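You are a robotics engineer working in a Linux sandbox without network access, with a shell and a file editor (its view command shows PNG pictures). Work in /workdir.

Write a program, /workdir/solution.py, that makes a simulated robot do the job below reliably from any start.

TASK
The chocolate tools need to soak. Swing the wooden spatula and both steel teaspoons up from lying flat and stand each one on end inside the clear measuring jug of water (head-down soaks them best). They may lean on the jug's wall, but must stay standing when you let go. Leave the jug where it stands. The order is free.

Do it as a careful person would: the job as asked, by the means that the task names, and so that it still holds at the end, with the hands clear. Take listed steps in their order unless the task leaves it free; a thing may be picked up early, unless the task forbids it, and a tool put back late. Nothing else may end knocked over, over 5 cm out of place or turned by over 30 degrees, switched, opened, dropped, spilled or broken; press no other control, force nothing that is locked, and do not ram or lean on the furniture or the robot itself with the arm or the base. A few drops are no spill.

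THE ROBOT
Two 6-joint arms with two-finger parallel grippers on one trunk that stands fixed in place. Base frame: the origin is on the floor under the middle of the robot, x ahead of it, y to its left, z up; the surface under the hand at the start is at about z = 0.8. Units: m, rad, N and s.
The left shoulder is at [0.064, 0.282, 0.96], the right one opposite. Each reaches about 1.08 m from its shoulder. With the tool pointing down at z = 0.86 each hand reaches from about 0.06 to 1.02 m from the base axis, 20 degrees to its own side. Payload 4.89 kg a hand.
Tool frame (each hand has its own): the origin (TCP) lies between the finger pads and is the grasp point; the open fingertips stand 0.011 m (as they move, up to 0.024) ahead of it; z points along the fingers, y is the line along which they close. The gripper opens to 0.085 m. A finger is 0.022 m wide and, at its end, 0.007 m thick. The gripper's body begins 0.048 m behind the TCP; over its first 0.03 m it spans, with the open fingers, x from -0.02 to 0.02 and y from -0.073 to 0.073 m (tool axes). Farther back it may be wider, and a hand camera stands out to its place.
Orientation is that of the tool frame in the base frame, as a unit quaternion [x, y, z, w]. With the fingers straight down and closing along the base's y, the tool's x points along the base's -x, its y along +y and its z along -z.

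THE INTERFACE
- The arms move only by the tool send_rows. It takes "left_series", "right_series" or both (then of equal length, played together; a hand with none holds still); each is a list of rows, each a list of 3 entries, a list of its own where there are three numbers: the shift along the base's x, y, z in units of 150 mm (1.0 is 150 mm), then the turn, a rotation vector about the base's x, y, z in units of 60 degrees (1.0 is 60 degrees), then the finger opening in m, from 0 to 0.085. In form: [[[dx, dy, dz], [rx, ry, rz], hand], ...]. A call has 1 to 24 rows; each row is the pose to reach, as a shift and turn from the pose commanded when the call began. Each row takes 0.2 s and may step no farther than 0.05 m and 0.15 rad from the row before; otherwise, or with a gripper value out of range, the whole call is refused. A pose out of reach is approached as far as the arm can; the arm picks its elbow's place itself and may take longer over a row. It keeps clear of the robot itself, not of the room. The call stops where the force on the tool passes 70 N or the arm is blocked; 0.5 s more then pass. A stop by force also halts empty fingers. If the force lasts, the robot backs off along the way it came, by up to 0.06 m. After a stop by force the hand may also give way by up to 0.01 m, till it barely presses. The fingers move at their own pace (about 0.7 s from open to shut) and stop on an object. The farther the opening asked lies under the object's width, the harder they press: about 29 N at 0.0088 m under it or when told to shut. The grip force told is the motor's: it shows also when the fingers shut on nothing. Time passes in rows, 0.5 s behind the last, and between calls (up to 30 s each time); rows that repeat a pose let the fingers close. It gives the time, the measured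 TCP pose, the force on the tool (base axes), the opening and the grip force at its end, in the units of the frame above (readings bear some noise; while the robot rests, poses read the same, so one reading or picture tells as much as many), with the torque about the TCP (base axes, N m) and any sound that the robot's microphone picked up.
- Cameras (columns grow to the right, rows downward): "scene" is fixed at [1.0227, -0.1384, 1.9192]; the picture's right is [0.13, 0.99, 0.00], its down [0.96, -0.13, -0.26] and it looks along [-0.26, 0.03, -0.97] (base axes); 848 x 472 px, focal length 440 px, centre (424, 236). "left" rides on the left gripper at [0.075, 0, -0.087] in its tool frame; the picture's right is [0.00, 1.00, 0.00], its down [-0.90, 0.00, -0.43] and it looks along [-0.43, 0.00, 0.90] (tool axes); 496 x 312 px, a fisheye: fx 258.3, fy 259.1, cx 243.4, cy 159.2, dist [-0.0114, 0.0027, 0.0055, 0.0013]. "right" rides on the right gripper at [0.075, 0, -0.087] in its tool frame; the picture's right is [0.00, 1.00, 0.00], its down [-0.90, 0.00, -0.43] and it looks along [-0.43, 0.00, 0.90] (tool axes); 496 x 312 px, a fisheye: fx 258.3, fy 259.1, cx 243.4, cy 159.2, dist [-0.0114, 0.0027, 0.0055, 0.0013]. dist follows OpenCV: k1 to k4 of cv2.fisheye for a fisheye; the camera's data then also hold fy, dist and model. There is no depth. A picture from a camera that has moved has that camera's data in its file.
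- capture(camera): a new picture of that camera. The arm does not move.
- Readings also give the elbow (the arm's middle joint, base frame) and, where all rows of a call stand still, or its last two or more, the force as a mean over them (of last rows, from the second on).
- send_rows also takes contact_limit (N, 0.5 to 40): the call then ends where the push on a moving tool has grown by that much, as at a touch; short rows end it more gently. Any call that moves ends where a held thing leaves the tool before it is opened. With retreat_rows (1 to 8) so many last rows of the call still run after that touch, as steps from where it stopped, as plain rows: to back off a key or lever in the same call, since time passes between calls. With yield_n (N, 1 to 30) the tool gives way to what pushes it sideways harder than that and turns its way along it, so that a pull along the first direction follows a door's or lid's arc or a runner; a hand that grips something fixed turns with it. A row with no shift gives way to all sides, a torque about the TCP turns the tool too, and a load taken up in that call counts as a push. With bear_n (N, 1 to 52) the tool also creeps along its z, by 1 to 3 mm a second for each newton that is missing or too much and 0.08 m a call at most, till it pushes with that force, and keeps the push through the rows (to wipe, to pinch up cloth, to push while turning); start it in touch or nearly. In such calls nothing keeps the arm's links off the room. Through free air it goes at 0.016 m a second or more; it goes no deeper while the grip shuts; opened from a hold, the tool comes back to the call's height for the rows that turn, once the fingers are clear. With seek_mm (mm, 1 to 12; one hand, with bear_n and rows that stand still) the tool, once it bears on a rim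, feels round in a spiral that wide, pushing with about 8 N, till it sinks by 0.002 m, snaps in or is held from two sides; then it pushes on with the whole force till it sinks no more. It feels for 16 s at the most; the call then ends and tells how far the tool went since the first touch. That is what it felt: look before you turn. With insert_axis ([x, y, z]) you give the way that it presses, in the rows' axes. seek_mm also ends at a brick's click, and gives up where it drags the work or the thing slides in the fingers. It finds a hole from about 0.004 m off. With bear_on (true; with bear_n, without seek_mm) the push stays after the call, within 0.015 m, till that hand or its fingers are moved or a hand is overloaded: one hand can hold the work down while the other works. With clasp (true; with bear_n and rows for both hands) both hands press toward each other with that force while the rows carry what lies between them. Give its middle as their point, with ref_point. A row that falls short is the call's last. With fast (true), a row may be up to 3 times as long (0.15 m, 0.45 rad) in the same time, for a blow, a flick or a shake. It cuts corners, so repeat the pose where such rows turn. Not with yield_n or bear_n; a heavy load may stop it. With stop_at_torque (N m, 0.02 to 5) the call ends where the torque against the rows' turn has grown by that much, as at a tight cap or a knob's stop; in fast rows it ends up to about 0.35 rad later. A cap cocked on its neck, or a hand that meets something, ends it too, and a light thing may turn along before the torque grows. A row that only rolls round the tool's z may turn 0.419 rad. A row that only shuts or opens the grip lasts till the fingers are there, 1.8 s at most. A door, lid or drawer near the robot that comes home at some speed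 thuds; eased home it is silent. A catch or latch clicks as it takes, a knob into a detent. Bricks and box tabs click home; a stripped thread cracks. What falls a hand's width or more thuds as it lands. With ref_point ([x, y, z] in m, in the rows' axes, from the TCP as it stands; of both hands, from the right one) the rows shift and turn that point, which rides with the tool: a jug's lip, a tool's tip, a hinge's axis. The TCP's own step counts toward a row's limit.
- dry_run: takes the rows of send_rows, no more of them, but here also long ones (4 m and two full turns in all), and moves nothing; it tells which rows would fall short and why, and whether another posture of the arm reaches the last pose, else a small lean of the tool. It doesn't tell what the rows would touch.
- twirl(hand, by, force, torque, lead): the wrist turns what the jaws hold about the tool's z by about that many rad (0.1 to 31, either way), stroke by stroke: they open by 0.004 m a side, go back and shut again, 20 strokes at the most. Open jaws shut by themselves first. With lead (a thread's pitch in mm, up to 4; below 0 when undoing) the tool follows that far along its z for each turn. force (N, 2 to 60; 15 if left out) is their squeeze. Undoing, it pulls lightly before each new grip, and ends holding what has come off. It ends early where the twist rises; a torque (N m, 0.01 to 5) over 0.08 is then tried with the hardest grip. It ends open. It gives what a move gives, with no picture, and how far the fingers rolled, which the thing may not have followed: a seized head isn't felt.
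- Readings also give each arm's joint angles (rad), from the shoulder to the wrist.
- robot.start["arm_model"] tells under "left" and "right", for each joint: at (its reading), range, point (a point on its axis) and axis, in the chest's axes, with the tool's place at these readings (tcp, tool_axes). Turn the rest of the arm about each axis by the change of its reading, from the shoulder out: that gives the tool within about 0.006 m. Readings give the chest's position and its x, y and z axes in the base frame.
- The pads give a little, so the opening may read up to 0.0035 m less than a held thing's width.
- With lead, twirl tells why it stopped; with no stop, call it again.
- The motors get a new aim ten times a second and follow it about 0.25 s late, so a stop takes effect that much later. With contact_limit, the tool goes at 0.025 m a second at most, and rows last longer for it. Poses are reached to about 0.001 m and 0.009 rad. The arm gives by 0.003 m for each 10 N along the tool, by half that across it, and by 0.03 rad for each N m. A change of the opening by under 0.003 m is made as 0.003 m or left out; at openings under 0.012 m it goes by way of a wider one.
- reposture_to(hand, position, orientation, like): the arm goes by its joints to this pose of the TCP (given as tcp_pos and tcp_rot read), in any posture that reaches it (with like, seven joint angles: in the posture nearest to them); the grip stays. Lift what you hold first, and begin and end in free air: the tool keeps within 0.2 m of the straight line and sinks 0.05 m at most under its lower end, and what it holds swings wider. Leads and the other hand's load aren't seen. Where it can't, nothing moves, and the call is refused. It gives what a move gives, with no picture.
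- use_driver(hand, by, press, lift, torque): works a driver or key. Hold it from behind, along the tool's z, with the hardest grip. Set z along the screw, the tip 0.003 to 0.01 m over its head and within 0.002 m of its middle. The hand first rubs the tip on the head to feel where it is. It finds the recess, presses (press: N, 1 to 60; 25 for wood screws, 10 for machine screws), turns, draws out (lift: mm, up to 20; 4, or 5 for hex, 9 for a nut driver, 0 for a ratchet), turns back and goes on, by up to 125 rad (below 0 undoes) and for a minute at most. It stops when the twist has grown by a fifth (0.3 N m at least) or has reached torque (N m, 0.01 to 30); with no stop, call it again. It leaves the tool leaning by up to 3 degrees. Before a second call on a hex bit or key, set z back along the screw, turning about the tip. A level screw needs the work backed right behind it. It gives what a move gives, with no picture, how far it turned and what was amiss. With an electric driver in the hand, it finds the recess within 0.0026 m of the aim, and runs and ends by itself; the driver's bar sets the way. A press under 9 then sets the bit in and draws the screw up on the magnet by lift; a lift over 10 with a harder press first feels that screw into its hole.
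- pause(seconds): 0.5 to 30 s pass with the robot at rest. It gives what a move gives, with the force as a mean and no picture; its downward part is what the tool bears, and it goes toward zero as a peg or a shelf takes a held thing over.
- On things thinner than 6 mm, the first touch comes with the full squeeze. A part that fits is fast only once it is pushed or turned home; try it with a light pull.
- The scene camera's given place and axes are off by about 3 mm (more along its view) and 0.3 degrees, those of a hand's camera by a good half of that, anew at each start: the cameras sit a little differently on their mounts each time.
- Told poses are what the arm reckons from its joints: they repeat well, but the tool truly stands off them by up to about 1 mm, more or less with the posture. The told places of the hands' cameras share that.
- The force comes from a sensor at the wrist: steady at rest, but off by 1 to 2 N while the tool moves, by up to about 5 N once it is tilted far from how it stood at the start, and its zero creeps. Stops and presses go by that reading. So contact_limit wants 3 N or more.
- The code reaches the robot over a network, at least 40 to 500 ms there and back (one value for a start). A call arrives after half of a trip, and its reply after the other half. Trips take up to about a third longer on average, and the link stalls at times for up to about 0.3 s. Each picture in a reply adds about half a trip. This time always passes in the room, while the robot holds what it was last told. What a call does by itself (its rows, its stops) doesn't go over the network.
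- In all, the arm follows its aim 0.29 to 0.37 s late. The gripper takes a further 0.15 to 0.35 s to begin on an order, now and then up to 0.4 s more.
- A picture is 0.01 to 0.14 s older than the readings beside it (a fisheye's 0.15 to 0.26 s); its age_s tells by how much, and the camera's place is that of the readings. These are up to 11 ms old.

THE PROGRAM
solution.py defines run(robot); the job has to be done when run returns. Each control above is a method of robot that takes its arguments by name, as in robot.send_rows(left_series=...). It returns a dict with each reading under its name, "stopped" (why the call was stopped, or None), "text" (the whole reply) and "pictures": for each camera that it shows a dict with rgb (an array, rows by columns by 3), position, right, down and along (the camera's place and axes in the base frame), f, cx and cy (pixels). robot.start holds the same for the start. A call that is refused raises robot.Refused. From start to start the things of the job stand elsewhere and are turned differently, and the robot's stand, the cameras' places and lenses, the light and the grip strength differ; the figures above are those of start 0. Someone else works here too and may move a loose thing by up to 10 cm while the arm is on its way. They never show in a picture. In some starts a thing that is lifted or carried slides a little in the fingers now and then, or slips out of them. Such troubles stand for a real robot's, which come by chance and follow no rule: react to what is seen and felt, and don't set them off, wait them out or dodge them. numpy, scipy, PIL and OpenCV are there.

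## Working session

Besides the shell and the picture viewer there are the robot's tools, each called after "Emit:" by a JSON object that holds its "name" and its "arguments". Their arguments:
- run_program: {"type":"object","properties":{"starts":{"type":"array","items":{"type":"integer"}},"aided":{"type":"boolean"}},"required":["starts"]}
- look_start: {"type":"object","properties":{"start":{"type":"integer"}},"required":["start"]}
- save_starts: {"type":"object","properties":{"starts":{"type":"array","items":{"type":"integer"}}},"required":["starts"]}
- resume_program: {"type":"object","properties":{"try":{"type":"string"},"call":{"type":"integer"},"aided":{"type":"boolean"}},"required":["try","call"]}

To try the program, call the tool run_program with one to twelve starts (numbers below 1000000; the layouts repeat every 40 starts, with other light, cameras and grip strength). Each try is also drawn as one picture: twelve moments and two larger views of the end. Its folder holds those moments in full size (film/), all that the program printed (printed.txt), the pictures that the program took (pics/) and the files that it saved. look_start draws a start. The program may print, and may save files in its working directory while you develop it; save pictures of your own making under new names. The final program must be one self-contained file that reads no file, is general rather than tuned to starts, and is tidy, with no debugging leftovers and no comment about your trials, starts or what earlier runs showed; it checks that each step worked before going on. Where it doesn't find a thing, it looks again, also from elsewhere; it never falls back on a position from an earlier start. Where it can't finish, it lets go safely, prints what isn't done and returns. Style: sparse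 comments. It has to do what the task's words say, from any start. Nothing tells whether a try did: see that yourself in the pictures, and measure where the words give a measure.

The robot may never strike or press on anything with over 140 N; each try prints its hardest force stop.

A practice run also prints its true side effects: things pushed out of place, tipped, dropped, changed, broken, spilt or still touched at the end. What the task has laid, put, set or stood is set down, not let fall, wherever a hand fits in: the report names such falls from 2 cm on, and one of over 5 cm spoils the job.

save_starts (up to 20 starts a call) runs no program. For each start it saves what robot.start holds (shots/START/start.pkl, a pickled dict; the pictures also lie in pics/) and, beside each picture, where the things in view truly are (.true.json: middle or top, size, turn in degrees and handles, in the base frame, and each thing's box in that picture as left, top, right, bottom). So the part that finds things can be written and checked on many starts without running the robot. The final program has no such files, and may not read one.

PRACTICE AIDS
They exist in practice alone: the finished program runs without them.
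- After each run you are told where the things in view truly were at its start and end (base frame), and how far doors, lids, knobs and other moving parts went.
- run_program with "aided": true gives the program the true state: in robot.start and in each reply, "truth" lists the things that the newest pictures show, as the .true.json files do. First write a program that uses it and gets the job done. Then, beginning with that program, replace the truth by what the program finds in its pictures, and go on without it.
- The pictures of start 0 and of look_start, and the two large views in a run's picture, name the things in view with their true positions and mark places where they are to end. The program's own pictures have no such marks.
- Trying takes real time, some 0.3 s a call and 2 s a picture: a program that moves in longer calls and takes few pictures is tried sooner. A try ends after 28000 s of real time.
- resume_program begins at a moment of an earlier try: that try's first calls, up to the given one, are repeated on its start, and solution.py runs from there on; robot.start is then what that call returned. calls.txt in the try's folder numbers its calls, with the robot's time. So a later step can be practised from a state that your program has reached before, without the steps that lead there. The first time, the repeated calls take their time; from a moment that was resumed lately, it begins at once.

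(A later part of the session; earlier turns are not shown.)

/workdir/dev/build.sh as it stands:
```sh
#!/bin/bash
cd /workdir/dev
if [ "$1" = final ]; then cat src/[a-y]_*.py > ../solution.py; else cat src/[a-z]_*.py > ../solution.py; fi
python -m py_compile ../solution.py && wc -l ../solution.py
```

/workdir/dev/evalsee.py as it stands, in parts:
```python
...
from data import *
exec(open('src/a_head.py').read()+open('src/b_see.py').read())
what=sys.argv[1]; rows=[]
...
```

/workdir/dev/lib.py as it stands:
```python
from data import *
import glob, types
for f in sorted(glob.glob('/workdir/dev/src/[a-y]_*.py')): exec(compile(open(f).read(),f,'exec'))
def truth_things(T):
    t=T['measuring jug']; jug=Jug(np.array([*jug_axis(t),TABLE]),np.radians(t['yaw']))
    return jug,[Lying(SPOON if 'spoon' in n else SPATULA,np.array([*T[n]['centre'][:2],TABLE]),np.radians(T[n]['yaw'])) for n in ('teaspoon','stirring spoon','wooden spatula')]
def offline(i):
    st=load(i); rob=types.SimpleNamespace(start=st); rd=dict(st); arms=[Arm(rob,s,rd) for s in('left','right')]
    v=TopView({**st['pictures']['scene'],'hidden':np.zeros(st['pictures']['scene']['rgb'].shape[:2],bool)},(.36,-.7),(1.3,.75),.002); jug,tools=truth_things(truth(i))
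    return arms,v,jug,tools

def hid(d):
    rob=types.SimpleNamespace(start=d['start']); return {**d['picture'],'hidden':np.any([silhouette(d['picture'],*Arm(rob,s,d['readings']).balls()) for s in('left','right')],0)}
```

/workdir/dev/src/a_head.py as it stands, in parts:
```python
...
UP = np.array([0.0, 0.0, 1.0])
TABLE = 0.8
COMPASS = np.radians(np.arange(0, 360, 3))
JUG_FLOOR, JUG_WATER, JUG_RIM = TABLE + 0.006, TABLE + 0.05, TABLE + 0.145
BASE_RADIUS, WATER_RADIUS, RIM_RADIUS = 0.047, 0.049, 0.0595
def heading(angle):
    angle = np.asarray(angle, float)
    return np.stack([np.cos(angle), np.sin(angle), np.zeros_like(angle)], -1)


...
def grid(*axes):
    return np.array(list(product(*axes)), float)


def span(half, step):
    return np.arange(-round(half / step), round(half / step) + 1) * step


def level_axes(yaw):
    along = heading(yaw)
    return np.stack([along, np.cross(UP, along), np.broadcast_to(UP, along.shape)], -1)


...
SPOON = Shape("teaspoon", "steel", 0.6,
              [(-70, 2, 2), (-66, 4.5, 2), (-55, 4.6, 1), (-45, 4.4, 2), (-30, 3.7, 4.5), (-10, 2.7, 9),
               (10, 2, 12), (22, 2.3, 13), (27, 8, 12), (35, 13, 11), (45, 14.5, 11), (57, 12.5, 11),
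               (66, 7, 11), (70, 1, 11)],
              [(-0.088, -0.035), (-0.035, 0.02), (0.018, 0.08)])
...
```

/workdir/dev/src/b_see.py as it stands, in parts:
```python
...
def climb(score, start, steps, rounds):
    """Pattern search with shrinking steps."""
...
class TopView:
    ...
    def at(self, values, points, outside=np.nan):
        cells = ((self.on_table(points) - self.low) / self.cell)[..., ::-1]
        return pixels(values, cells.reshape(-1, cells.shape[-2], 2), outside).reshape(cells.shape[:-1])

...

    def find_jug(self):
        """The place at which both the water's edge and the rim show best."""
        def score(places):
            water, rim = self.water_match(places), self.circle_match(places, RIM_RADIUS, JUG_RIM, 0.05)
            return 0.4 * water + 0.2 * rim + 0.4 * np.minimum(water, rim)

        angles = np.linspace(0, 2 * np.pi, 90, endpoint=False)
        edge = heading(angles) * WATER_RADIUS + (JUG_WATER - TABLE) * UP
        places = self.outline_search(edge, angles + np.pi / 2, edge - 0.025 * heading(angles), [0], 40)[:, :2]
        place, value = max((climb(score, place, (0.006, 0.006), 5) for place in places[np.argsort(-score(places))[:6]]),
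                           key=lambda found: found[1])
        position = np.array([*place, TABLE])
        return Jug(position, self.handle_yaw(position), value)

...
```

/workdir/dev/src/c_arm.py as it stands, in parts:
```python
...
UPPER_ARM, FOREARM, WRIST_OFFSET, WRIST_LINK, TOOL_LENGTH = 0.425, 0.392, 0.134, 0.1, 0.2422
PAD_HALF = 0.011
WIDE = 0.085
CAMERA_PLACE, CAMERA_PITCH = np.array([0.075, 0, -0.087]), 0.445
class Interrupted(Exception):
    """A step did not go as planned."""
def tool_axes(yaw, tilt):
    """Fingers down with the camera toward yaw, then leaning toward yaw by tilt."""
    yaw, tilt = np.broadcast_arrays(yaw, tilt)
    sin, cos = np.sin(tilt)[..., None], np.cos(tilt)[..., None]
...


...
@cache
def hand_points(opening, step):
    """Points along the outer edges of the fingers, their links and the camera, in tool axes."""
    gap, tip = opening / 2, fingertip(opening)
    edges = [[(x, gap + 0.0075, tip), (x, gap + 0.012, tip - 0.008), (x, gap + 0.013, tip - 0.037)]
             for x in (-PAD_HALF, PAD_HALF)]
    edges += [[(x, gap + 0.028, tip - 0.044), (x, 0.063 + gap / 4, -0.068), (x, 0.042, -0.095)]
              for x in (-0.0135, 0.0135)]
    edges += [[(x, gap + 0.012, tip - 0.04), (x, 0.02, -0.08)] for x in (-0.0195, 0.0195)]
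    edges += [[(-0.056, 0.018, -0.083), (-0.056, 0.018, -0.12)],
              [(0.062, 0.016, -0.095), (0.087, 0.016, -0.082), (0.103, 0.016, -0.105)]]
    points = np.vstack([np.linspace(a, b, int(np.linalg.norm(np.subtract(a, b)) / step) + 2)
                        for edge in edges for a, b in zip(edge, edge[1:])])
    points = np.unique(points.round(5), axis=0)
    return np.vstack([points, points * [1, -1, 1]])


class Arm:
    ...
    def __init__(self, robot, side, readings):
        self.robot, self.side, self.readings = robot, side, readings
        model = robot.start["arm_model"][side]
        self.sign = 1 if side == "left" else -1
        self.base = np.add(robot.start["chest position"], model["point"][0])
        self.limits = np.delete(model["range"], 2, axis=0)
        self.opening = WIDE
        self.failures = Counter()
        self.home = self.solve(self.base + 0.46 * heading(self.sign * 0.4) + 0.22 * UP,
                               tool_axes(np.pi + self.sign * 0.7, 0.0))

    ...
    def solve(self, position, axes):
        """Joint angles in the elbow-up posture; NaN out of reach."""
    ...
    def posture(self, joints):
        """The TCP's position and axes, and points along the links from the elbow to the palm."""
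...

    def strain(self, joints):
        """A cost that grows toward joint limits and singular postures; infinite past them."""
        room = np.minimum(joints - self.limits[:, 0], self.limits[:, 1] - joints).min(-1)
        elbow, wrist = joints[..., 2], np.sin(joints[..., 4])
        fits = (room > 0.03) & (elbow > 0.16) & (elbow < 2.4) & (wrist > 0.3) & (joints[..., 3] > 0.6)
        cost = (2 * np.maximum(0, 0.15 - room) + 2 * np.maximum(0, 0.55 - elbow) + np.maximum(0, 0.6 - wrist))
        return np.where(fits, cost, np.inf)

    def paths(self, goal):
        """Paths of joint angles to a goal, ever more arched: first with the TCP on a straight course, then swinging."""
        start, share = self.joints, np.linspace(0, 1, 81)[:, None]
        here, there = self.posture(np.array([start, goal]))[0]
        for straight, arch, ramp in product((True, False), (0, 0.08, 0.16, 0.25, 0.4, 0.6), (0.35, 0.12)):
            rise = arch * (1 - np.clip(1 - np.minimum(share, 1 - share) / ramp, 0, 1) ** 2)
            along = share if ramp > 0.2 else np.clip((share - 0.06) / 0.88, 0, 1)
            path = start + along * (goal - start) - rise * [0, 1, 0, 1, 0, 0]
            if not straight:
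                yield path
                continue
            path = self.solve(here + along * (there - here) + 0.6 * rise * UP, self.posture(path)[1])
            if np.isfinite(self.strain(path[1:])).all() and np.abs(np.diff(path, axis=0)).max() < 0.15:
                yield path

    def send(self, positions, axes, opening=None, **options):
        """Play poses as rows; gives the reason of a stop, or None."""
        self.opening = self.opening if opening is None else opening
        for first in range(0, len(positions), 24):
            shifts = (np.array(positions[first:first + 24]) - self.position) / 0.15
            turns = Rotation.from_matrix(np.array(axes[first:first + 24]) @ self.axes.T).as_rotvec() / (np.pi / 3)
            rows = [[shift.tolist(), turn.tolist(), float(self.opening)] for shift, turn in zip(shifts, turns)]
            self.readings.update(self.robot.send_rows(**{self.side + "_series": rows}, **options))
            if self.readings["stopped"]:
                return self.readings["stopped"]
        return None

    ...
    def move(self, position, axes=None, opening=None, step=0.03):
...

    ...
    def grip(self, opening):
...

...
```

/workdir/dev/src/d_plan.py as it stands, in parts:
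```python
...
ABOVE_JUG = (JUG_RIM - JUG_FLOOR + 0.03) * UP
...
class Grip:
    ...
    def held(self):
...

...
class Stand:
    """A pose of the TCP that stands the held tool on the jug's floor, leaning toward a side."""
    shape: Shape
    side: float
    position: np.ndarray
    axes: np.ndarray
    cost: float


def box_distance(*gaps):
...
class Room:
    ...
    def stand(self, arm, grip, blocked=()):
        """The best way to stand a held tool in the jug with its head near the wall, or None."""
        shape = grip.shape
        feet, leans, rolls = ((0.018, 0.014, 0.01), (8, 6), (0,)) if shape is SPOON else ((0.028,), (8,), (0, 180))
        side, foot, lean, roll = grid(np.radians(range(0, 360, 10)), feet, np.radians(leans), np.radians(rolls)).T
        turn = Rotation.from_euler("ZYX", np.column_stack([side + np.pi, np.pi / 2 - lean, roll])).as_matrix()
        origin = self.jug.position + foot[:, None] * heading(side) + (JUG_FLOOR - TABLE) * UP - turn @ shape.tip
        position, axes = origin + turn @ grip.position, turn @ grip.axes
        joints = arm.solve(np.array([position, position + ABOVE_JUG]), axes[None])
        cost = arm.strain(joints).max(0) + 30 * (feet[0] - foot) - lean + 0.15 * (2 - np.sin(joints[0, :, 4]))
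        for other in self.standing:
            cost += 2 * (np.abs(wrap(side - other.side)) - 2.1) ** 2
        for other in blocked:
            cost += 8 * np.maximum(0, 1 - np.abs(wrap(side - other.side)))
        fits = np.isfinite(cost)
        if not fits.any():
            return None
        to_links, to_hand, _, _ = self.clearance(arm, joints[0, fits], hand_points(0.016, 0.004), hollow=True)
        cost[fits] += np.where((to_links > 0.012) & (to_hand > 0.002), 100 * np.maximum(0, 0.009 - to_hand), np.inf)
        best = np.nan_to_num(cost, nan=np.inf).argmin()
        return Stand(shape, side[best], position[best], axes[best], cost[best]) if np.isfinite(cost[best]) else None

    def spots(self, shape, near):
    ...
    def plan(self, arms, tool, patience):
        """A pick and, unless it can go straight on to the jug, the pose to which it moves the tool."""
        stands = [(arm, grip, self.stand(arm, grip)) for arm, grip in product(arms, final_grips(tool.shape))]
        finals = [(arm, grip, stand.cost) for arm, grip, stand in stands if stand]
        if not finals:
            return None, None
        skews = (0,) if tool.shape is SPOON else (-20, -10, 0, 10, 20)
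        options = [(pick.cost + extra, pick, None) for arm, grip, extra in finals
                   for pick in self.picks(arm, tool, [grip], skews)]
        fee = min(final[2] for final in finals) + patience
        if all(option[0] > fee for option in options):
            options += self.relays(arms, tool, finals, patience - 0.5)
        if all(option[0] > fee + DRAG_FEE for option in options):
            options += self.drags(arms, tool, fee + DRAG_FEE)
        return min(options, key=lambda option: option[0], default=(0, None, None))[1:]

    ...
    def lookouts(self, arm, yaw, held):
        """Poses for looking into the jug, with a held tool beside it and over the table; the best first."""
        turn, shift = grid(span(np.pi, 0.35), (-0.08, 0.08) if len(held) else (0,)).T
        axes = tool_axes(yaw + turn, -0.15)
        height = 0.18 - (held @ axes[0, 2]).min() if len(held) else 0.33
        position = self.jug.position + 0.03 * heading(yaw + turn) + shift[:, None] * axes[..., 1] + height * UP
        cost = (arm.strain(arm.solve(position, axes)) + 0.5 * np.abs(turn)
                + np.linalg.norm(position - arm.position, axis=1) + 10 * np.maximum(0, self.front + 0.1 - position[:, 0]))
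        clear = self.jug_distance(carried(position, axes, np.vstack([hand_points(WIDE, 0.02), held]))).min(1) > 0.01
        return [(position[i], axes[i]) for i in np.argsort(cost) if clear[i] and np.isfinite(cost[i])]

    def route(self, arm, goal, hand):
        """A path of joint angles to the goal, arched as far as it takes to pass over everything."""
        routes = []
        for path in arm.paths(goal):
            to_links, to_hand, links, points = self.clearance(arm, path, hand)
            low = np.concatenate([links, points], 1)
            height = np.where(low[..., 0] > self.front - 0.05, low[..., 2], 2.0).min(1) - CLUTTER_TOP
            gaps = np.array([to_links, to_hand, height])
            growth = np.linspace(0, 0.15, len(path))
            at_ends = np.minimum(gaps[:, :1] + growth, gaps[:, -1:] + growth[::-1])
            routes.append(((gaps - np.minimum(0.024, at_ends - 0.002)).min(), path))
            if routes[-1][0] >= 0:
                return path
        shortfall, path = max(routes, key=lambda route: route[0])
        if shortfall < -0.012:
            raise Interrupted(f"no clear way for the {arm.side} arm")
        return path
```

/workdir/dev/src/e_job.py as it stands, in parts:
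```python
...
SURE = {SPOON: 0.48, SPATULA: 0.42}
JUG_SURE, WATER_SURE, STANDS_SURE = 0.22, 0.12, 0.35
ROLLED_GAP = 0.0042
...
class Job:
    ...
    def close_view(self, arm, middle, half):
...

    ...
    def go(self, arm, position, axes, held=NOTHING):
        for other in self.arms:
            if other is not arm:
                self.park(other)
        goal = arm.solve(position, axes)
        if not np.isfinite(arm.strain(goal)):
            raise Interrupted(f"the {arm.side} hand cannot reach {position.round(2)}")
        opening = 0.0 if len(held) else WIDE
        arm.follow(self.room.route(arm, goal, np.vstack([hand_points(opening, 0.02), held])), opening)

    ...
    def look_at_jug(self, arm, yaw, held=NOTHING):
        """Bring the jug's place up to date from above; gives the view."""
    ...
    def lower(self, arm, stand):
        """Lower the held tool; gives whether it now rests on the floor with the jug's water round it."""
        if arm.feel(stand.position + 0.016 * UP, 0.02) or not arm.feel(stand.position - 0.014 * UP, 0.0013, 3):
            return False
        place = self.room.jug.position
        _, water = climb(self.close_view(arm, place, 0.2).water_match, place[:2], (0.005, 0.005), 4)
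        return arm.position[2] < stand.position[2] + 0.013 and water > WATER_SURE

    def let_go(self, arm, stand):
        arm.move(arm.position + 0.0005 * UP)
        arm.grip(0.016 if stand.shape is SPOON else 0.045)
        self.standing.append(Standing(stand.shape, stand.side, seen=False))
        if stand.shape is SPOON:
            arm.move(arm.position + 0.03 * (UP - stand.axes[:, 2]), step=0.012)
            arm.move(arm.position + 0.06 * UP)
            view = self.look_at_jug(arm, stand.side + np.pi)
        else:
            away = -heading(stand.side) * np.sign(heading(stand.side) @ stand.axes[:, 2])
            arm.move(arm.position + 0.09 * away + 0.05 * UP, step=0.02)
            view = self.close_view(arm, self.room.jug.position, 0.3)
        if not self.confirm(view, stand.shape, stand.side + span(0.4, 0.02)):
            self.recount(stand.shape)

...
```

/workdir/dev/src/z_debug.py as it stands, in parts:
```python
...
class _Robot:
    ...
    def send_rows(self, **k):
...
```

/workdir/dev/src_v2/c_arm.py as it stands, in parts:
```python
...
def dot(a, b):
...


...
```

```bash
cd /workdir/dev; cp -r src src_v3; python - <<'E'
def sub(p,*pairs):
    s=open(p).read()
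    for a,b in pairs:
        assert s.count(a)==1,(p,a,s.count(a))
        s=s.replace(a,b)
    open(p,'w').write(s)

sub('src/c_arm.py',
('''PAD_HALF = 0.011
''','''# Joint ranges that keep an arm off itself and the other arm, and away from singular postures.
JOINT_LOW, JOINT_HIGH = np.array([(-1.8, 1.0), (-1.5, 1.9), (0.16, 2.4), (0.6, 3.8), (0.4, 2.4), (-3.02, 3.02)]).T
PAD_HALF = 0.011
'''),
('''        self.limits = np.delete(model["range"], 2, axis=0)
''',''),
('''        model = robot.start["arm_model"][side]
''',''),
('''model["point"][0])''','''robot.start["arm_model"][side]["point"][0])'''),
('''    def strain(self, joints):
        """A cost that grows toward joint limits and singular postures; infinite past them."""
        room = np.minimum(joints - self.limits[:, 0], self.limits[:, 1] - joints).min(-1)
        elbow, wrist = joints[..., 2], np.sin(joints[..., 4])
        fits = (room > 0.03) & (elbow > 0.16) & (elbow < 2.4) & (wrist > 0.3) & (joints[..., 3] > 0.6)
        cost = (2 * np.maximum(0, 0.15 - room) + 2 * np.maximum(0, 0.55 - elbow) + np.maximum(0, 0.6 - wrist))
        return np.where(fits, cost, np.inf)

''',''),
('''            if not straight:
                yield path
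                continue
            path = self.solve(here + along * (there - here) + 0.6 * rise * UP, self.posture(path)[1])
            if np.isfinite(self.strain(path[1:])).all() and np.abs(np.diff(path, axis=0)).max() < 0.15:
                yield path
''','''            if straight:
                path = self.solve(here + along * (there - here) + 0.6 * rise * UP, self.posture(path)[1])
            if leeway(path).min() > min(leeway(start), 0) - 0.02 and np.abs(np.diff(path, axis=0)).max() < 0.15:
                yield path
'''),
('''@cache
def hand_points(''','''def leeway(joints):
    """The least angle by which a posture lies within the joint ranges."""
    folded = joints[..., 4] + 0.25 * joints[..., 3]
    return np.minimum(np.minimum(joints - JOINT_LOW, JOINT_HIGH - joints).min(-1), 3.1 - folded)


def strain(joints):
    """A cost that grows toward the ends of the joint ranges and a stretched elbow; infinite past them."""
    room = leeway(joints)
    return np.where(room > 0, 2 * np.maximum(0, 0.15 - room) + 2 * np.maximum(0, 0.55 - joints[..., 2]), np.inf)


@cache
def hand_points('''),
('''            self.readings.update(self.robot.send_rows(**{self.side + "_series": rows}, **options))
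''','''            series = {self.side + "_series": rows}
            if len(rows) > 1 and "fall short" in self.robot.dry_run(**series)["text"]:
                raise Interrupted(f"the way of the {self.side} hand is out of reach")
            self.readings.update(self.robot.send_rows(**series, **options))
'''),
)
import re
for p in ('src/d_plan.py','src/e_job.py'):
    s=open(p).read(); s=s.replace('arm.strain(','strain('); open(p,'w').write(s)

sub('src/d_plan.py',
('''    """A pose of the TCP that stands the held tool on the jug's floor, leaning toward a side."""''',
 '''    """A pose of the TCP that stands the held tool on the jug's floor, leaning toward a side, and the way out."""'''),
('''    axes: np.ndarray
    cost: float
''','''    axes: np.ndarray
    retreat: np.ndarray
    cost: float
'''),
('''        joints = arm.solve(np.array([position, position + ABOVE_JUG]), axes[None])
''','''        sideways = -heading(side) * np.sign(dot(heading(side), axes[..., 2]))[:, None]
        retreat = 0.03 * (UP - axes[..., 2]) if shape is SPOON else 0.09 * sideways + 0.05 * UP
        joints = arm.solve(np.array([position, position + ABOVE_JUG, position + retreat]), axes[None])
'''),
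('''        return Stand(shape, side[best], position[best], axes[best], cost[best]) if np.isfinite(cost[best]) else None
''','''        if not np.isfinite(cost[best]):
            return None
        return Stand(shape, side[best], position[best], axes[best], retreat[best], cost[best])
'''),
('''        finals = [(arm, grip, stand.cost) for arm, grip, stand in stands if stand]
''','''        finals = [(arm, grip, stand.cost) for arm, grip, stand in stands if stand and self.lookouts(arm, 0, grip.held())]
'''),
('''        turn, shift = grid(span(np.pi, 0.35), (-0.08, 0.08) if len(held) else (0,)).T
        axes = tool_axes(yaw + turn, -0.15)
        height = 0.18 - (held @ axes[0, 2]).min() if len(held) else 0.33
        position = self.jug.position + 0.03 * heading(yaw + turn) + shift[:, None] * axes[..., 1] + height * UP
        cost = (strain(arm.solve(position, axes)) + 0.5 * np.abs(turn)
                + np.linalg.norm(position - arm.position, axis=1) + 10 * np.maximum(0, self.front + 0.1 - position[:, 0]))
''','''        turn, shift, back = grid(span(np.pi, 0.35), (-0.08, 0.08) if len(held) else (0,), (0.03, 0.1, 0.17)).T
        axes = tool_axes(yaw + turn, -0.1 - 1.7 * back)
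        height = 0.18 - (axes[:, 2] @ held.T).min(1) if len(held) else np.full(len(turn), 0.33)
        offset = np.column_stack([back, -shift, height])
        position = self.jug.position + (level_axes(yaw + turn) @ offset[..., None])[..., 0]
        cost = (strain(arm.solve(position, axes)) + 0.5 * np.abs(turn) + np.linalg.norm(position - arm.position, axis=1)
                + 8 * back + 10 * np.maximum(0, self.front + 0.1 - position[:, 0]))
'''),
('''        shortfall, path = max(routes, key=lambda route: route[0])
''','''        shortfall, path = max(routes, key=lambda route: route[0], default=(-1, None))
'''),
)
sub('src/e_job.py',
('''        place = self.room.jug.position
        _, water = climb(self.close_view(arm, place, 0.2).water_match, place[:2], (0.005, 0.005), 4)
        return arm.position[2] < stand.position[2] + 0.013 and water > WATER_SURE
''','''        place = self.room.jug.position
        return arm.position[2] < stand.position[2] + 0.013 and self.close_view(arm, place, 0.2).shows_water(place)
'''),
('''JUG_SURE, WATER_SURE, STANDS_SURE = 0.22, 0.12, 0.35''','''JUG_SURE, STANDS_SURE = 0.22, 0.35'''),
('''        if stand.shape is SPOON:
            arm.move(arm.position + 0.03 * (UP - stand.axes[:, 2]), step=0.012)
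            arm.move(arm.position + 0.06 * UP)
            view = self.look_at_jug(arm, stand.side + np.pi)
        else:
            away = -heading(stand.side) * np.sign(heading(stand.side) @ stand.axes[:, 2])
            arm.move(arm.position + 0.09 * away + 0.05 * UP, step=0.02)
''','''        arm.move(arm.position + stand.retreat, step=0.015)
        if stand.shape is SPOON:
            arm.move(arm.position + 0.06 * UP)
            view = self.look_at_jug(arm, stand.side + np.pi)
        else:
'''),
)
sub('src/b_see.py',
('''    def find_jug(self):
''','''    def shows_water(self, place):
        """Whether the water's edge shows about a place, as far as it lies in view."""
        edge = place + WATER_RADIUS * heading(COMPASS) + (JUG_WATER - TABLE) * UP
        in_view = np.isfinite(self.at(self.grey, edge)).mean()
        return climb(self.water_match, place[:2], (0.005, 0.005), 4)[1] >= 0.26 * in_view

    def find_jug(self):
'''))
E
./build.sh; cat evalplan.py t8.py
```

```text
1368 ../solution.py
from lib import *
import time,sys
ids=[int(a) for a in sys.argv[1:]] or range(20)
for i in ids:
    arms,v,jug,tools=offline(i)
    t=time.time(); room=Room(v,jug,[],tools); 
    print(i,'jug',jug.position[:2].round(2),'front %.2f'%room.front)
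    for tool in tools:
        room=Room(v,jug,[],[tool]+[o for o in tools if o is not tool]); t=time.time()
        pick,spot=room.plan(arms,tool,0.9)
        s='   %-8s %s yaw %4.0f  '%(tool.shape.name,tool.position[:2].round(2),np.degrees(tool.yaw))
        if pick is None: print(s,'NONE',round(time.time()-t,1)); continue
        s+='cost %.2f %-5s u %.3f tilt %3.0f rev %d skew %3.0f'%(pick.cost,pick.arm.side,pick.grip.station,np.degrees(pick.grip.tilt),pick.grip.reverse,np.degrees(pick.skew))
        if spot: s+=' -> spot %s %4.0f'%(spot.position[:2].round(2),np.degrees(spot.yaw))
        else:
            st=room.stand(pick.arm,pick.grip); s+=' stand side %.0f cost %.2f'%(np.degrees(st.side),st.cost)
        print(s,'%.1fs'%(time.time()-t))
from lib import *
import sys
rng=np.random.default_rng(int(sys.argv[1]))
res=[]
for i in range(int(sys.argv[1]),20,2):
    arms,v,jug,tools=offline(i)
    for k in (0,1):
        room=Room(v,jug,[],[tools[k]]+[o for o in tools if o is not tools[k]]); n=0
        for _ in range(200):
            t=Lying(SPOON,tools[k].position+[*rng.uniform(-.07,.07,2),0],rng.uniform(-np.pi,np.pi))
            pts=carried(t.position,level_axes(t.yaw),SPOON.points); r=min(np.linalg.norm((t.position-a.base)[:2]) for a in arms)
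            if np.minimum(room.lookup(room.to_speck,pts),room.lookup(room.to_solid,pts)).min()<.006 or room.jug_distance(pts).min()<.005 or r>1.09: continue
            c=min([p.cost for a in arms for p in room.picks(a,t,moving_grips(SPOON),range(-50,51,10))[:1]],default=np.inf)
            print(i,k,'%.3f %.3f %.2f'%(r,room.jug_distance(pts).min(),c),flush=True); n+=1
            if n>=12: break
```

```bash
cd /workdir/dev; sed -i 's/np.column_stack(\[back, -shift, height\])/np.column_stack([back, shift, height])/' src/d_plan.py; export OMP_NUM_THREADS=1 OPENBLAS_NUM_THREADS=1; (python evalplan.py 0 1 2 3 4 5 6 7 8 9 > p1.txt & python evalplan.py 10 11 12 13 14 15 16 17 18 19 > p2.txt; wait); cat p1.txt p2.txt
```

```text
0 jug [ 0.72 -0.14] front 0.58
   teaspoon [ 1.08 -0.22] yaw    5  cost 0.38 right u 0.003 tilt -40 rev 1 skew  10 -> spot [ 0.73 -0.32]   40 1.8s
   teaspoon [1.   0.15] yaw -149  cost 0.56 left  u -0.012 tilt -32 rev 0 skew -20 -> spot [0.73 0.28]  240 1.5s
   spatula  [0.74 0.14] yaw -144  cost 0.47 left  u -0.035 tilt  50 rev 0 skew  20 stand side 330 cost 0.01 0.0s
1 jug [0.79 0.03] front 0.63
   teaspoon [ 0.94 -0.15] yaw  146  cost 0.29 right u -0.012 tilt -15 rev 0 skew  10 -> spot [ 0.78 -0.2 ]  120 1.7s
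   teaspoon [1.08 0.18] yaw -124  cost 2.27 left  u -0.030 tilt  48 rev 1 skew -50 -> spot [0.78 0.4 ]  300 1.5s
   spatula  [0.75 0.3 ] yaw  -23  cost 0.00 left  u -0.035 tilt  50 rev 0 skew   0 stand side 340 cost 0.01 0.1s
2 jug [ 0.68 -0.08] front 0.59
   teaspoon [ 1.02 -0.16] yaw  -73  cost 1.19 right u 0.003 tilt -40 rev 0 skew -40 -> spot [ 0.74 -0.36]  240 1.7s
   teaspoon [0.97 0.15] yaw  -63  cost 0.20 left  u -0.003 tilt -25 rev 1 skew   0 -> spot [0.74 0.36]  300 1.6s
   spatula  [0.75 0.21] yaw   27  cost 0.07 left  u -0.035 tilt  50 rev 0 skew -10 stand side 330 cost 0.01 0.1s
3 jug [ 0.74 -0.29] front 0.58
   teaspoon [ 1.05 -0.16] yaw  -33  cost 2.58 right u -0.042 tilt -25 rev 1 skew  40 -> spot [ 0.73 -0.04]    0 2.1s
   teaspoon [0.85 0.32] yaw  -54  cost 0.04 left  u -0.003 tilt   0 rev 0 skew   0 -> spot [0.73 0.24]   60 1.3s
   spatula  [0.62 0.42] yaw  -86  cost 0.11 left  u -0.035 tilt  50 rev 0 skew   0 stand side 140 cost 0.01 0.1s
4 jug [ 0.7  -0.14] front 0.53
   teaspoon [ 0.99 -0.21] yaw   32  cost 0.02 right u -0.033 tilt  56 rev 0 skew   0 stand side 10 cost 0.05 0.1s
   teaspoon [0.84 0.16] yaw  -39  cost 0.00 left  u -0.033 tilt  56 rev 0 skew   0 stand side 330 cost 0.05 0.1s
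   spatula  [0.67 0.15] yaw  -75  cost 0.00 left  u -0.035 tilt  50 rev 0 skew   0 stand side 330 cost 0.01 0.1s
5 jug [ 0.81 -0.27] front 0.63
   teaspoon [ 0.96 -0.14] yaw  165  cost 1.67 right u 0.003 tilt -15 rev 0 skew  10 -> spot [ 0.78 -0.08]   40 1.5s
   teaspoon [0.98 0.18] yaw -165  cost 0.17 left  u 0.003 tilt -25 rev 0 skew   0 -> spot [0.78 0.12]   60 1.4s
   spatula  [0.68 0.25] yaw   93  cost 0.08 right u -0.035 tilt  50 rev 0 skew   0 stand side 0 cost 0.01 0.1s
6 jug [ 0.63 -0.18] front 0.54
   teaspoon [ 1.03 -0.15] yaw   13  cost 0.25 right u -0.003 tilt -32 rev 1 skew   0 -> spot [0.69 0.  ]  300 1.8s
   teaspoon [0.99 0.16] yaw  -40  cost 0.20 left  u -0.003 tilt -25 rev 1 skew   0 -> spot [0.69 0.16]  300 1.8s
   spatula  [0.57 0.1 ] yaw  -90  cost 0.00 left  u -0.035 tilt  50 rev 0 skew   0 stand side 320 cost 0.01 0.1s
7 jug [ 0.73 -0.12] front 0.53
   teaspoon [ 0.9  -0.22] yaw  -12  cost 0.04 right u -0.003 tilt   0 rev 0 skew   0 -> spot [ 0.68 -0.28]  340 2.3s
   teaspoon [0.93 0.12] yaw   15  cost 2.13 left  u -0.033 tilt  51 rev 0 skew   0 stand side 330 cost 0.13 2.7s
   spatula  [0.68 0.17] yaw  -54  cost 0.15 left  u -0.035 tilt  50 rev 0 skew   0 stand side 330 cost 0.01 0.1s
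8 jug [ 0.7  -0.14] front 0.63
   teaspoon [ 1.06 -0.24] yaw  170  cost 0.43 right u 0.003 tilt -32 rev 0 skew  20 -> spot [ 0.75 -0.32]   40 1.9s
   teaspoon [1.06 0.12] yaw   32  cost 0.86 left  u 0.003 tilt  48 rev 0 skew -20 -> spot [0.75 0.24]  260 1.8s
   spatula  [0.81 0.17] yaw -109  cost 0.00 left  u -0.035 tilt  50 rev 0 skew   0 stand side 330 cost 0.01 0.1s
9 jug [ 0.78 -0.1 ] front 0.58
   teaspoon [ 0.96 -0.22] yaw -131  cost 0.22 right u 0.003 tilt -15 rev 0 skew -10 -> spot [ 0.73 -0.28]  120 1.7s
   teaspoon [1.03 0.12] yaw  173  cost 0.27 left  u 0.003 tilt -40 rev 0 skew   0 -> spot [0.66 0.12]   80 1.5s
   spatula  [0.73 0.24] yaw  -69  cost 0.00 left  u -0.035 tilt  50 rev 0 skew   0 stand side 150 cost 0.01 0.1s
10 jug [ 0.82 -0.13] front 0.64
   teaspoon [ 1.04 -0.11] yaw  -58  cost 0.38 right u 0.046 tilt  56 rev 0 skew  96 -> spot [ 1.   -0.14]  -58 2.3s
   teaspoon [1.02 0.25] yaw  -19  cost 0.05 left  u -0.033 tilt  51 rev 0 skew   0 stand side 330 cost 0.28 0.0s
   spatula  [0.76 0.15] yaw   22  cost 0.04 left  u -0.035 tilt  50 rev 0 skew   0 stand side 150 cost 0.01 0.1s
11 jug [ 0.74 -0.12] front 0.59
   teaspoon [ 0.96 -0.2 ] yaw  162  cost 0.10 right u 0.003 tilt -15 rev 0 skew   0 -> spot [ 0.74 -0.36]  120 2.0s
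   teaspoon [0.96 0.09] yaw  -40  cost 0.00 left  u -0.033 tilt  56 rev 0 skew   0 stand side 330 cost 0.05 0.1s
   spatula  [0.73 0.19] yaw   51  cost 0.01 right u -0.035 tilt  50 rev 0 skew   0 stand side 10 cost 0.01 0.1s
12 jug [ 0.66 -0.06] front 0.53
   teaspoon [ 1.   -0.12] yaw  -51  cost 1.24 right u -0.003 tilt -32 rev 1 skew  30 -> spot [ 0.68 -0.28]  340 2.0s
   teaspoon [1.06 0.21] yaw    3  cost 0.31 left  u -0.012 tilt -32 rev 1 skew   0 -> spot [0.65 0.16]  300 1.5s
   spatula  [0.66 0.28] yaw  -25  cost 0.30 left  u -0.035 tilt  50 rev 0 skew   0 stand side 330 cost 0.01 0.1s
13 jug [ 0.64 -0.19] front 0.58
   teaspoon [ 1.11 -0.27] yaw -162  cost 0.44 right u 0.003 tilt  48 rev 1 skew   0 -> spot [ 0.73 -0.44]   40 1.5s
   teaspoon [0.87 0.12] yaw  -51  cost 0.00 left  u -0.033 tilt  56 rev 0 skew   0 stand side 320 cost 0.05 0.1s
   spatula  [0.71 0.17] yaw  -74  cost 0.00 left  u -0.035 tilt  50 rev 0 skew   0 stand side 320 cost 0.01 0.1s
14 jug [ 0.69 -0.22] front 0.54
   teaspoon [ 0.86 -0.19] yaw   31  cost 0.16 right u -0.012 tilt   0 rev 0 skew  10 -> spot [0.69 0.  ]    0 2.8s
   teaspoon [0.9  0.08] yaw -151  cost 0.19 left  u -0.012 tilt -15 rev 0 skew   0 -> spot [0.69 0.08]  220 1.7s
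   spatula  [0.65 0.33] yaw -144  cost 0.17 left  u -0.035 tilt  40 rev 0 skew   0 stand side 320 cost 0.01 0.1s
15 jug [ 0.66 -0.17] front 0.53
   teaspoon [ 1.   -0.16] yaw -176  cost 0.17 right u 0.003 tilt -25 rev 0 skew   0 -> spot [ 0.68 -0.4 ]  220 1.6s
   teaspoon [0.82 0.16] yaw -111  cost 0.04 left  u -0.003 tilt   0 rev 0 skew   0 -> spot [0.68 0.2 ]  260 1.8s
   spatula  [0.59 0.14] yaw  111  cost 0.17 left  u -0.035 tilt  40 rev 0 skew   0 stand side 320 cost 0.01 0.1s
16 jug [ 0.72 -0.16] front 0.57
   teaspoon [ 0.92 -0.26] yaw   30  cost 0.01 right u -0.033 tilt  56 rev 0 skew   0 stand side 10 cost 0.05 0.1s
   teaspoon [1.08 0.1 ] yaw -173  cost 1.44 left  u 0.003 tilt  48 rev 1 skew -30 -> spot [0.72 0.32]  120 1.6s
   spatula  [0.73 0.1 ] yaw  127  cost 0.54 right u -0.035 tilt  40 rev 0 skew -10 stand side 10 cost 0.01 0.1s
17 jug [ 0.73 -0.3 ] front 0.58
   teaspoon [ 0.96 -0.19] yaw  -95  cost 0.24 right u 0.003 tilt -25 rev 0 skew -10 -> spot [ 0.73 -0.48]   20 1.7s
   teaspoon [1.03 0.2 ] yaw    3  cost 0.25 left  u -0.003 tilt -32 rev 1 skew   0 -> spot [0.73 0.08]    0 1.6s
   spatula  [0.74 0.29] yaw -171  cost 0.40 left  u -0.035 tilt  30 rev 0 skew  10 stand side 140 cost 0.01 0.1s
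18 jug [ 0.65 -0.13] front 0.53
   teaspoon [ 0.95 -0.1 ] yaw   21  cost 0.25 right u -0.012 tilt -15 rev 1 skew   0 -> spot [ 0.68 -0.32]   60 2.4s
   teaspoon [0.9  0.18] yaw   14  cost 0.34 left  u -0.003 tilt   0 rev 0 skew   0 -> spot [0.75 0.12]  260 2.5s
   spatula  [0.67 0.16] yaw -107  cost 0.00 left  u -0.035 tilt  50 rev 0 skew   0 stand side 330 cost 0.01 0.0s
19 jug [ 0.74 -0.08] front 0.58
   teaspoon [ 1.05 -0.11] yaw  176  cost 0.37 right u 0.046 tilt  56 rev 0 skew -108 -> spot [ 1.01 -0.14]  176 2.2s
   teaspoon [0.88 0.17] yaw  175  cost 0.04 left  u -0.003 tilt   0 rev 0 skew   0 -> spot [0.73 0.16]  260 1.7s
   spatula  [0.73 0.35] yaw    1  cost 0.12 right u -0.035 tilt  50 rev 0 skew  10 stand side 20 cost 0.01 0.1s
```

```bash
cd /workdir/dev; ./build.sh
```

```text
1368 ../solution.py
```

Emit:
{"name": "run_program", "arguments": {"starts": [0,3,10,19,45,47,48,54,55,56,57,58], "aided": true}}

```text
start 0: the program ran to its end; ended at 710 s after 413 calls; force stops 0; side effects: none; picture: runs/017_start0/film.png
truly, at the start (base frame, m): stirring spoon middle [1.002, 0.149, 0.807], turned -149.0 degrees; measuring jug middle [0.713, -0.133, 0.872], turned 130.0 degrees; teaspoon middle [1.075, -0.215, 0.807], turned 5.0 degrees; wooden spatula middle [0.738, 0.145, 0.806], turned -144.0 degrees
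truly, at the end (base frame, m): stirring spoon middle [0.751, -0.171, 0.87], turned 116.0 degrees; measuring jug middle [0.713, -0.133, 0.872], turned 130.0 degrees; teaspoon middle [1.159, -0.19, 0.807], turned 5.0 degrees; wooden spatula middle [0.721, -0.093, 0.95], turned -86.0 degrees
144 Trying again: missed the teaspoon
251 Trying again: no teaspoon to take hold of at [0.73 0.32 0.8 ]
448 Trying again: no tool in sight on the table
531 Trying again: no tool in sight on the table
620 Trying again: no tool in sight on the table
705 Trying again: no tool in sight on the table
710 Not seen standing in the jug: teaspoon

start 3: the program ran to its end; ended at 380 s after 256 calls; force stops 0; side effects: none; picture: runs/017_start3/film.png
truly, at the start (base frame, m): stirring spoon middle [0.85, 0.317, 0.807], turned -54.0 degrees; measuring jug middle [0.746, -0.274, 0.872], turned 82.0 degrees; teaspoon middle [1.05, -0.157, 0.807], turned -33.0 degrees; wooden spatula middle [0.622, 0.422, 0.806], turned -86.0 degrees
truly, at the end (base frame, m): stirring spoon middle [0.779, -0.29, 0.872], turned 168.0 degrees; measuring jug middle [0.746, -0.274, 0.872], turned 82.0 degrees; teaspoon middle [0.731, -0.258, 0.872], turned -71.0 degrees; wooden spatula middle [0.727, -0.341, 0.942], turned 72.0 degrees
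truly, parts that move: ink pad lid turns from 0 (shut) to 178 (open) degrees: 178 at the start, 178 to 178 on the way, 178 at the end
267 Trying again: missed the spatula
380 The spatula and both teaspoons stand in the jug.

start 10: the program ran to its end; ended at 406 s after 271 calls; force stops 0; side effects: none; picture: runs/017_start10/film.png
truly, at the start (base frame, m): stirring spoon middle [1.024, 0.247, 0.807], turned -19.0 degrees; measuring jug middle [0.826, -0.117, 0.872], turned 79.0 degrees; teaspoon middle [1.042, -0.11, 0.807], turned -58.0 degrees; wooden spatula middle [0.759, 0.153, 0.806], turned 22.0 degrees
truly, at the end (base frame, m): stirring spoon middle [0.851, -0.155, 0.872], turned 141.0 degrees; measuring jug middle [0.826, -0.117, 0.872], turned 79.0 degrees; teaspoon middle [0.828, -0.096, 0.871], turned -100.0 degrees; wooden spatula middle [0.776, -0.15, 0.951], turned 17.0 degrees
37 Trying again: the left hand did not arrive (stopped in row 3 (left hand): the held thing left the tool; the commanded pose is now the measured one)
185 Trying again: the right hand did not arrive (stopped in row 6 (right hand): the held thing left the tool; the commanded pose is now the measured one)
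217 Trying again: the right hand did not arrive (stopped in row 3 (right hand): the held thing left the tool; the commanded pose is now the measured one)
249 Trying again: the right hand did not arrive (stopped in row 5 (right hand): the held thing left the tool; the commanded pose is now the measured one)
406 The spatula and both teaspoons stand in the jug.

start 19: the program ran to its end; ended at 325 s after 226 calls; force stops 0; side effects: none; picture: runs/017_start19/film.png
truly, at the start (base frame, m): stirring spoon middle [0.883, 0.166, 0.807], turned 175.0 degrees; measuring jug middle [0.731, -0.095, 0.872], turned -124.0 degrees; teaspoon middle [1.052, -0.113, 0.807], turned 176.0 degrees; wooden spatula middle [0.731, 0.353, 0.806], turned 1.0 degrees
truly, at the end (base frame, m): stirring spoon middle [0.732, -0.118, 0.872], turned 79.0 degrees; measuring jug middle [0.731, -0.095, 0.872], turned -124.0 degrees; teaspoon middle [0.771, -0.073, 0.872], turned -153.0 degrees; wooden spatula middle [0.701, -0.049, 0.952], turned -40.0 degrees
200 Trying again: the left hand did not arrive (stopped in row 3 (left hand): the held thing left the tool; the commanded pose is now the measured one)
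325 The spatula and both teaspoons stand in the jug.

start 45: the program ran to its end; ended at 326 s after 199 calls; force stops 0; side effects: none; picture: runs/017_start45/film.png
truly, at the start (base frame, m): stirring spoon middle [0.979, 0.176, 0.807], turned -165.0 degrees; measuring jug middle [0.816, -0.284, 0.872], turned -74.0 degrees; teaspoon middle [0.964, -0.135, 0.807], turned 165.0 degrees; wooden spatula middle [0.679, 0.247, 0.806], turned 93.0 degrees
truly, at the end (base frame, m): stirring spoon middle [0.847, -0.271, 0.872], turned 169.0 degrees; measuring jug middle [0.816, -0.284, 0.872], turned -74.0 degrees; teaspoon middle [0.798, -0.232, 0.871], turned -81.0 degrees; wooden spatula middle [0.781, -0.311, 0.95], turned 55.0 degrees
150 Trying again: the fingers did not meet the table
326 The spatula and both teaspoons stand in the jug.

start 47: the program ran to its end; ended at 324 s after 182 calls; force stops 0; side effects: none; picture: runs/017_start47/film.png
truly, at the start (base frame, m): stirring spoon middle [0.932, 0.118, 0.807], turned 15.0 degrees; measuring jug middle [0.732, -0.101, 0.872], turned 89.0 degrees; teaspoon middle [0.902, -0.216, 0.807], turned -12.0 degrees; wooden spatula middle [0.676, 0.17, 0.806], turned -54.0 degrees
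truly, at the end (base frame, m): stirring spoon middle [0.762, -0.13, 0.872], turned 143.0 degrees; measuring jug middle [0.732, -0.101, 0.872], turned 89.0 degrees; teaspoon middle [0.731, -0.08, 0.872], turned -95.0 degrees; wooden spatula middle [0.683, -0.132, 0.951], turned 23.0 degrees
47 Trying again: the left hand did not arrive (stopped in row 1 (left hand): the held thing left the tool; the commanded pose is now the measured one)
324 The spatula and both teaspoons stand in the jug.

start 48: the program ran to its end; ended at 288 s after 195 calls; force stops 0; side effects: none; picture: runs/017_start48/film.png
truly, at the start (base frame, m): stirring spoon middle [1.059, 0.123, 0.807], turned 32.0 degrees; measuring jug middle [0.717, -0.144, 0.872], turned -18.0 degrees; teaspoon middle [1.055, -0.235, 0.807], turned 170.0 degrees; wooden spatula middle [0.812, 0.171, 0.806], turned -109.0 degrees
truly, at the end (base frame, m): stirring spoon middle [0.733, -0.156, 0.872], turned 145.0 degrees; measuring jug middle [0.717, -0.144, 0.872], turned -18.0 degrees; teaspoon middle [0.704, -0.103, 0.872], turned -76.0 degrees; wooden spatula middle [0.66, -0.167, 0.951], turned 38.0 degrees
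287 The spatula and both teaspoons stand in the jug.

start 54: the program ran to its end; ended at 305 s after 180 calls; force stops 0; side effects: none; picture: runs/017_start54/film.png
truly, at the start (base frame, m): stirring spoon middle [0.902, 0.08, 0.807], turned -151.0 degrees; measuring jug middle [0.671, -0.223, 0.872], turned 177.0 degrees; teaspoon middle [0.858, -0.19, 0.807], turned 31.0 degrees; wooden spatula middle [0.647, 0.333, 0.806], turned -144.0 degrees
truly, at the end (base frame, m): stirring spoon middle [0.712, -0.249, 0.872], turned 129.0 degrees; measuring jug middle [0.671, -0.223, 0.872], turned 177.0 degrees; teaspoon middle [0.691, -0.189, 0.872], turned -87.0 degrees; wooden spatula middle [0.635, -0.226, 0.951], turned 9.0 degrees
304 The spatula and both teaspoons stand in the jug.

start 55: the program ran to its end; ended at 331 s after 196 calls; force stops 0; side effects: none; picture: runs/017_start55/film.png
truly, at the start (base frame, m): stirring spoon middle [0.82, 0.155, 0.807], turned -111.0 degrees; measuring jug middle [0.667, -0.16, 0.872], turned 61.0 degrees; teaspoon middle [0.999, -0.157, 0.807], turned -176.0 degrees; wooden spatula middle [0.589, 0.139, 0.806], turned 111.0 degrees
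truly, at the end (base frame, m): stirring spoon middle [0.642, -0.209, 0.871], turned 55.0 degrees; measuring jug middle [0.667, -0.16, 0.872], turned 61.0 degrees; teaspoon middle [0.694, -0.167, 0.872], turned -165.0 degrees; wooden spatula middle [0.629, -0.132, 0.951], turned -47.0 degrees
36 Trying again: missed the teaspoon
330 The spatula and both teaspoons stand in the jug.

start 56: the program ran to its end; ended at 509 s after 322 calls; force stops 0; side effects: none; picture: runs/017_start56/film.png
truly, at the start (base frame, m): stirring spoon middle [1.084, 0.099, 0.807], turned -173.0 degrees; measuring jug middle [0.732, -0.158, 0.872], turned 1.0 degrees; teaspoon middle [0.923, -0.26, 0.807], turned 30.0 degrees; wooden spatula middle [0.729, 0.096, 0.806], turned 127.0 degrees
truly, at the end (base frame, m): stirring spoon middle [0.698, -0.133, 0.87], turned -49.0 degrees; measuring jug middle [0.732, -0.158, 0.872], turned 1.0 degrees; teaspoon middle [0.752, -0.153, 0.872], turned -168.0 degrees; wooden spatula middle [0.7, -0.207, 0.952], turned 68.0 degrees
44 Trying again: the left hand did not arrive (stopped in row 3 (left hand): the held thing left the tool; the commanded pose is now the measured one)
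80 Trying again: the left hand did not arrive (stopped in row 3 (left hand): the held thing left the tool; the commanded pose is now the measured one)
150 Trying again: missed the teaspoon
195 Trying again: the left hand was stopped (stopped in row 10 (left hand): the held thing left the tool; the commanded pose is now the measured one)
292 Trying again: the left hand did not arrive (stopped in row 4 (left hand): the held thing left the tool; the commanded pose is now the measured one)
371 Trying again: the right hand did not arrive (stopped in row 3 (right hand): the held thing left the tool; the commanded pose is now the measured one)
509 The spatula and both teaspoons stand in the jug.

start 57: the program ran to its end; ended at 487 s after 275 calls; force stops 0; side effects: none; picture: runs/017_start57/film.png
truly, at the start (base frame, m): stirring spoon middle [1.032, 0.199, 0.807], turned 3.0 degrees; measuring jug middle [0.729, -0.281, 0.872], turned 88.0 degrees; teaspoon middle [0.96, -0.191, 0.807], turned -95.0 degrees; wooden spatula middle [0.741, 0.293, 0.806], turned -171.0 degrees
truly, at the end (base frame, m): stirring spoon middle [0.71, -0.327, 0.872], turned 69.0 degrees; measuring jug middle [0.729, -0.281, 0.872], turned 88.0 degrees; teaspoon middle [0.764, -0.292, 0.872], turned 168.0 degrees; wooden spatula middle [0.702, -0.252, 0.95], turned -56.0 degrees
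truly, parts that move: ink pad lid turns from 0 (shut) to 178 (open) degrees: 178 at the start, 178 to 178 on the way, 178 at the end
107 Trying again: the teaspoon has rolled in the fingers
216 Trying again: the right hand did not arrive (stopped in row 3 (right hand): the held thing left the tool; the commanded pose is now the measured one)
330 Trying again: the right hand did not arrive (stopped in row 3 (right hand): the held thing left the tool; the commanded pose is now the measured one)
487 The spatula and both teaspoons stand in the jug.

start 58: the program ran to its end; ended at 312 s after 212 calls; force stops 0; side effects: none; picture: runs/017_start58/film.png
truly, at the start (base frame, m): stirring spoon middle [0.904, 0.18, 0.807], turned 14.0 degrees; measuring jug middle [0.642, -0.119, 0.872], turned 112.0 degrees; teaspoon middle [0.95, -0.096, 0.807], turned 21.0 degrees; wooden spatula middle [0.67, 0.165, 0.806], turned -107.0 degrees
truly, at the end (base frame, m): stirring spoon middle [0.675, -0.155, 0.871], turned 130.0 degrees; measuring jug middle [0.642, -0.119, 0.872], turned 112.0 degrees; teaspoon middle [0.645, -0.096, 0.872], turned -96.0 degrees; wooden spatula middle [0.598, -0.14, 0.951], turned 10.0 degrees; bent silver twist tie middle [0.727, -0.587, 0.801]
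truly, parts that move: ink pad lid turns from 0 (shut) to 178 (open) degrees: 178 at the start, 178 to 178 on the way, 178 at the end
41 Trying again: missed the teaspoon
312 The spatula and both teaspoons stand in the jug.
```

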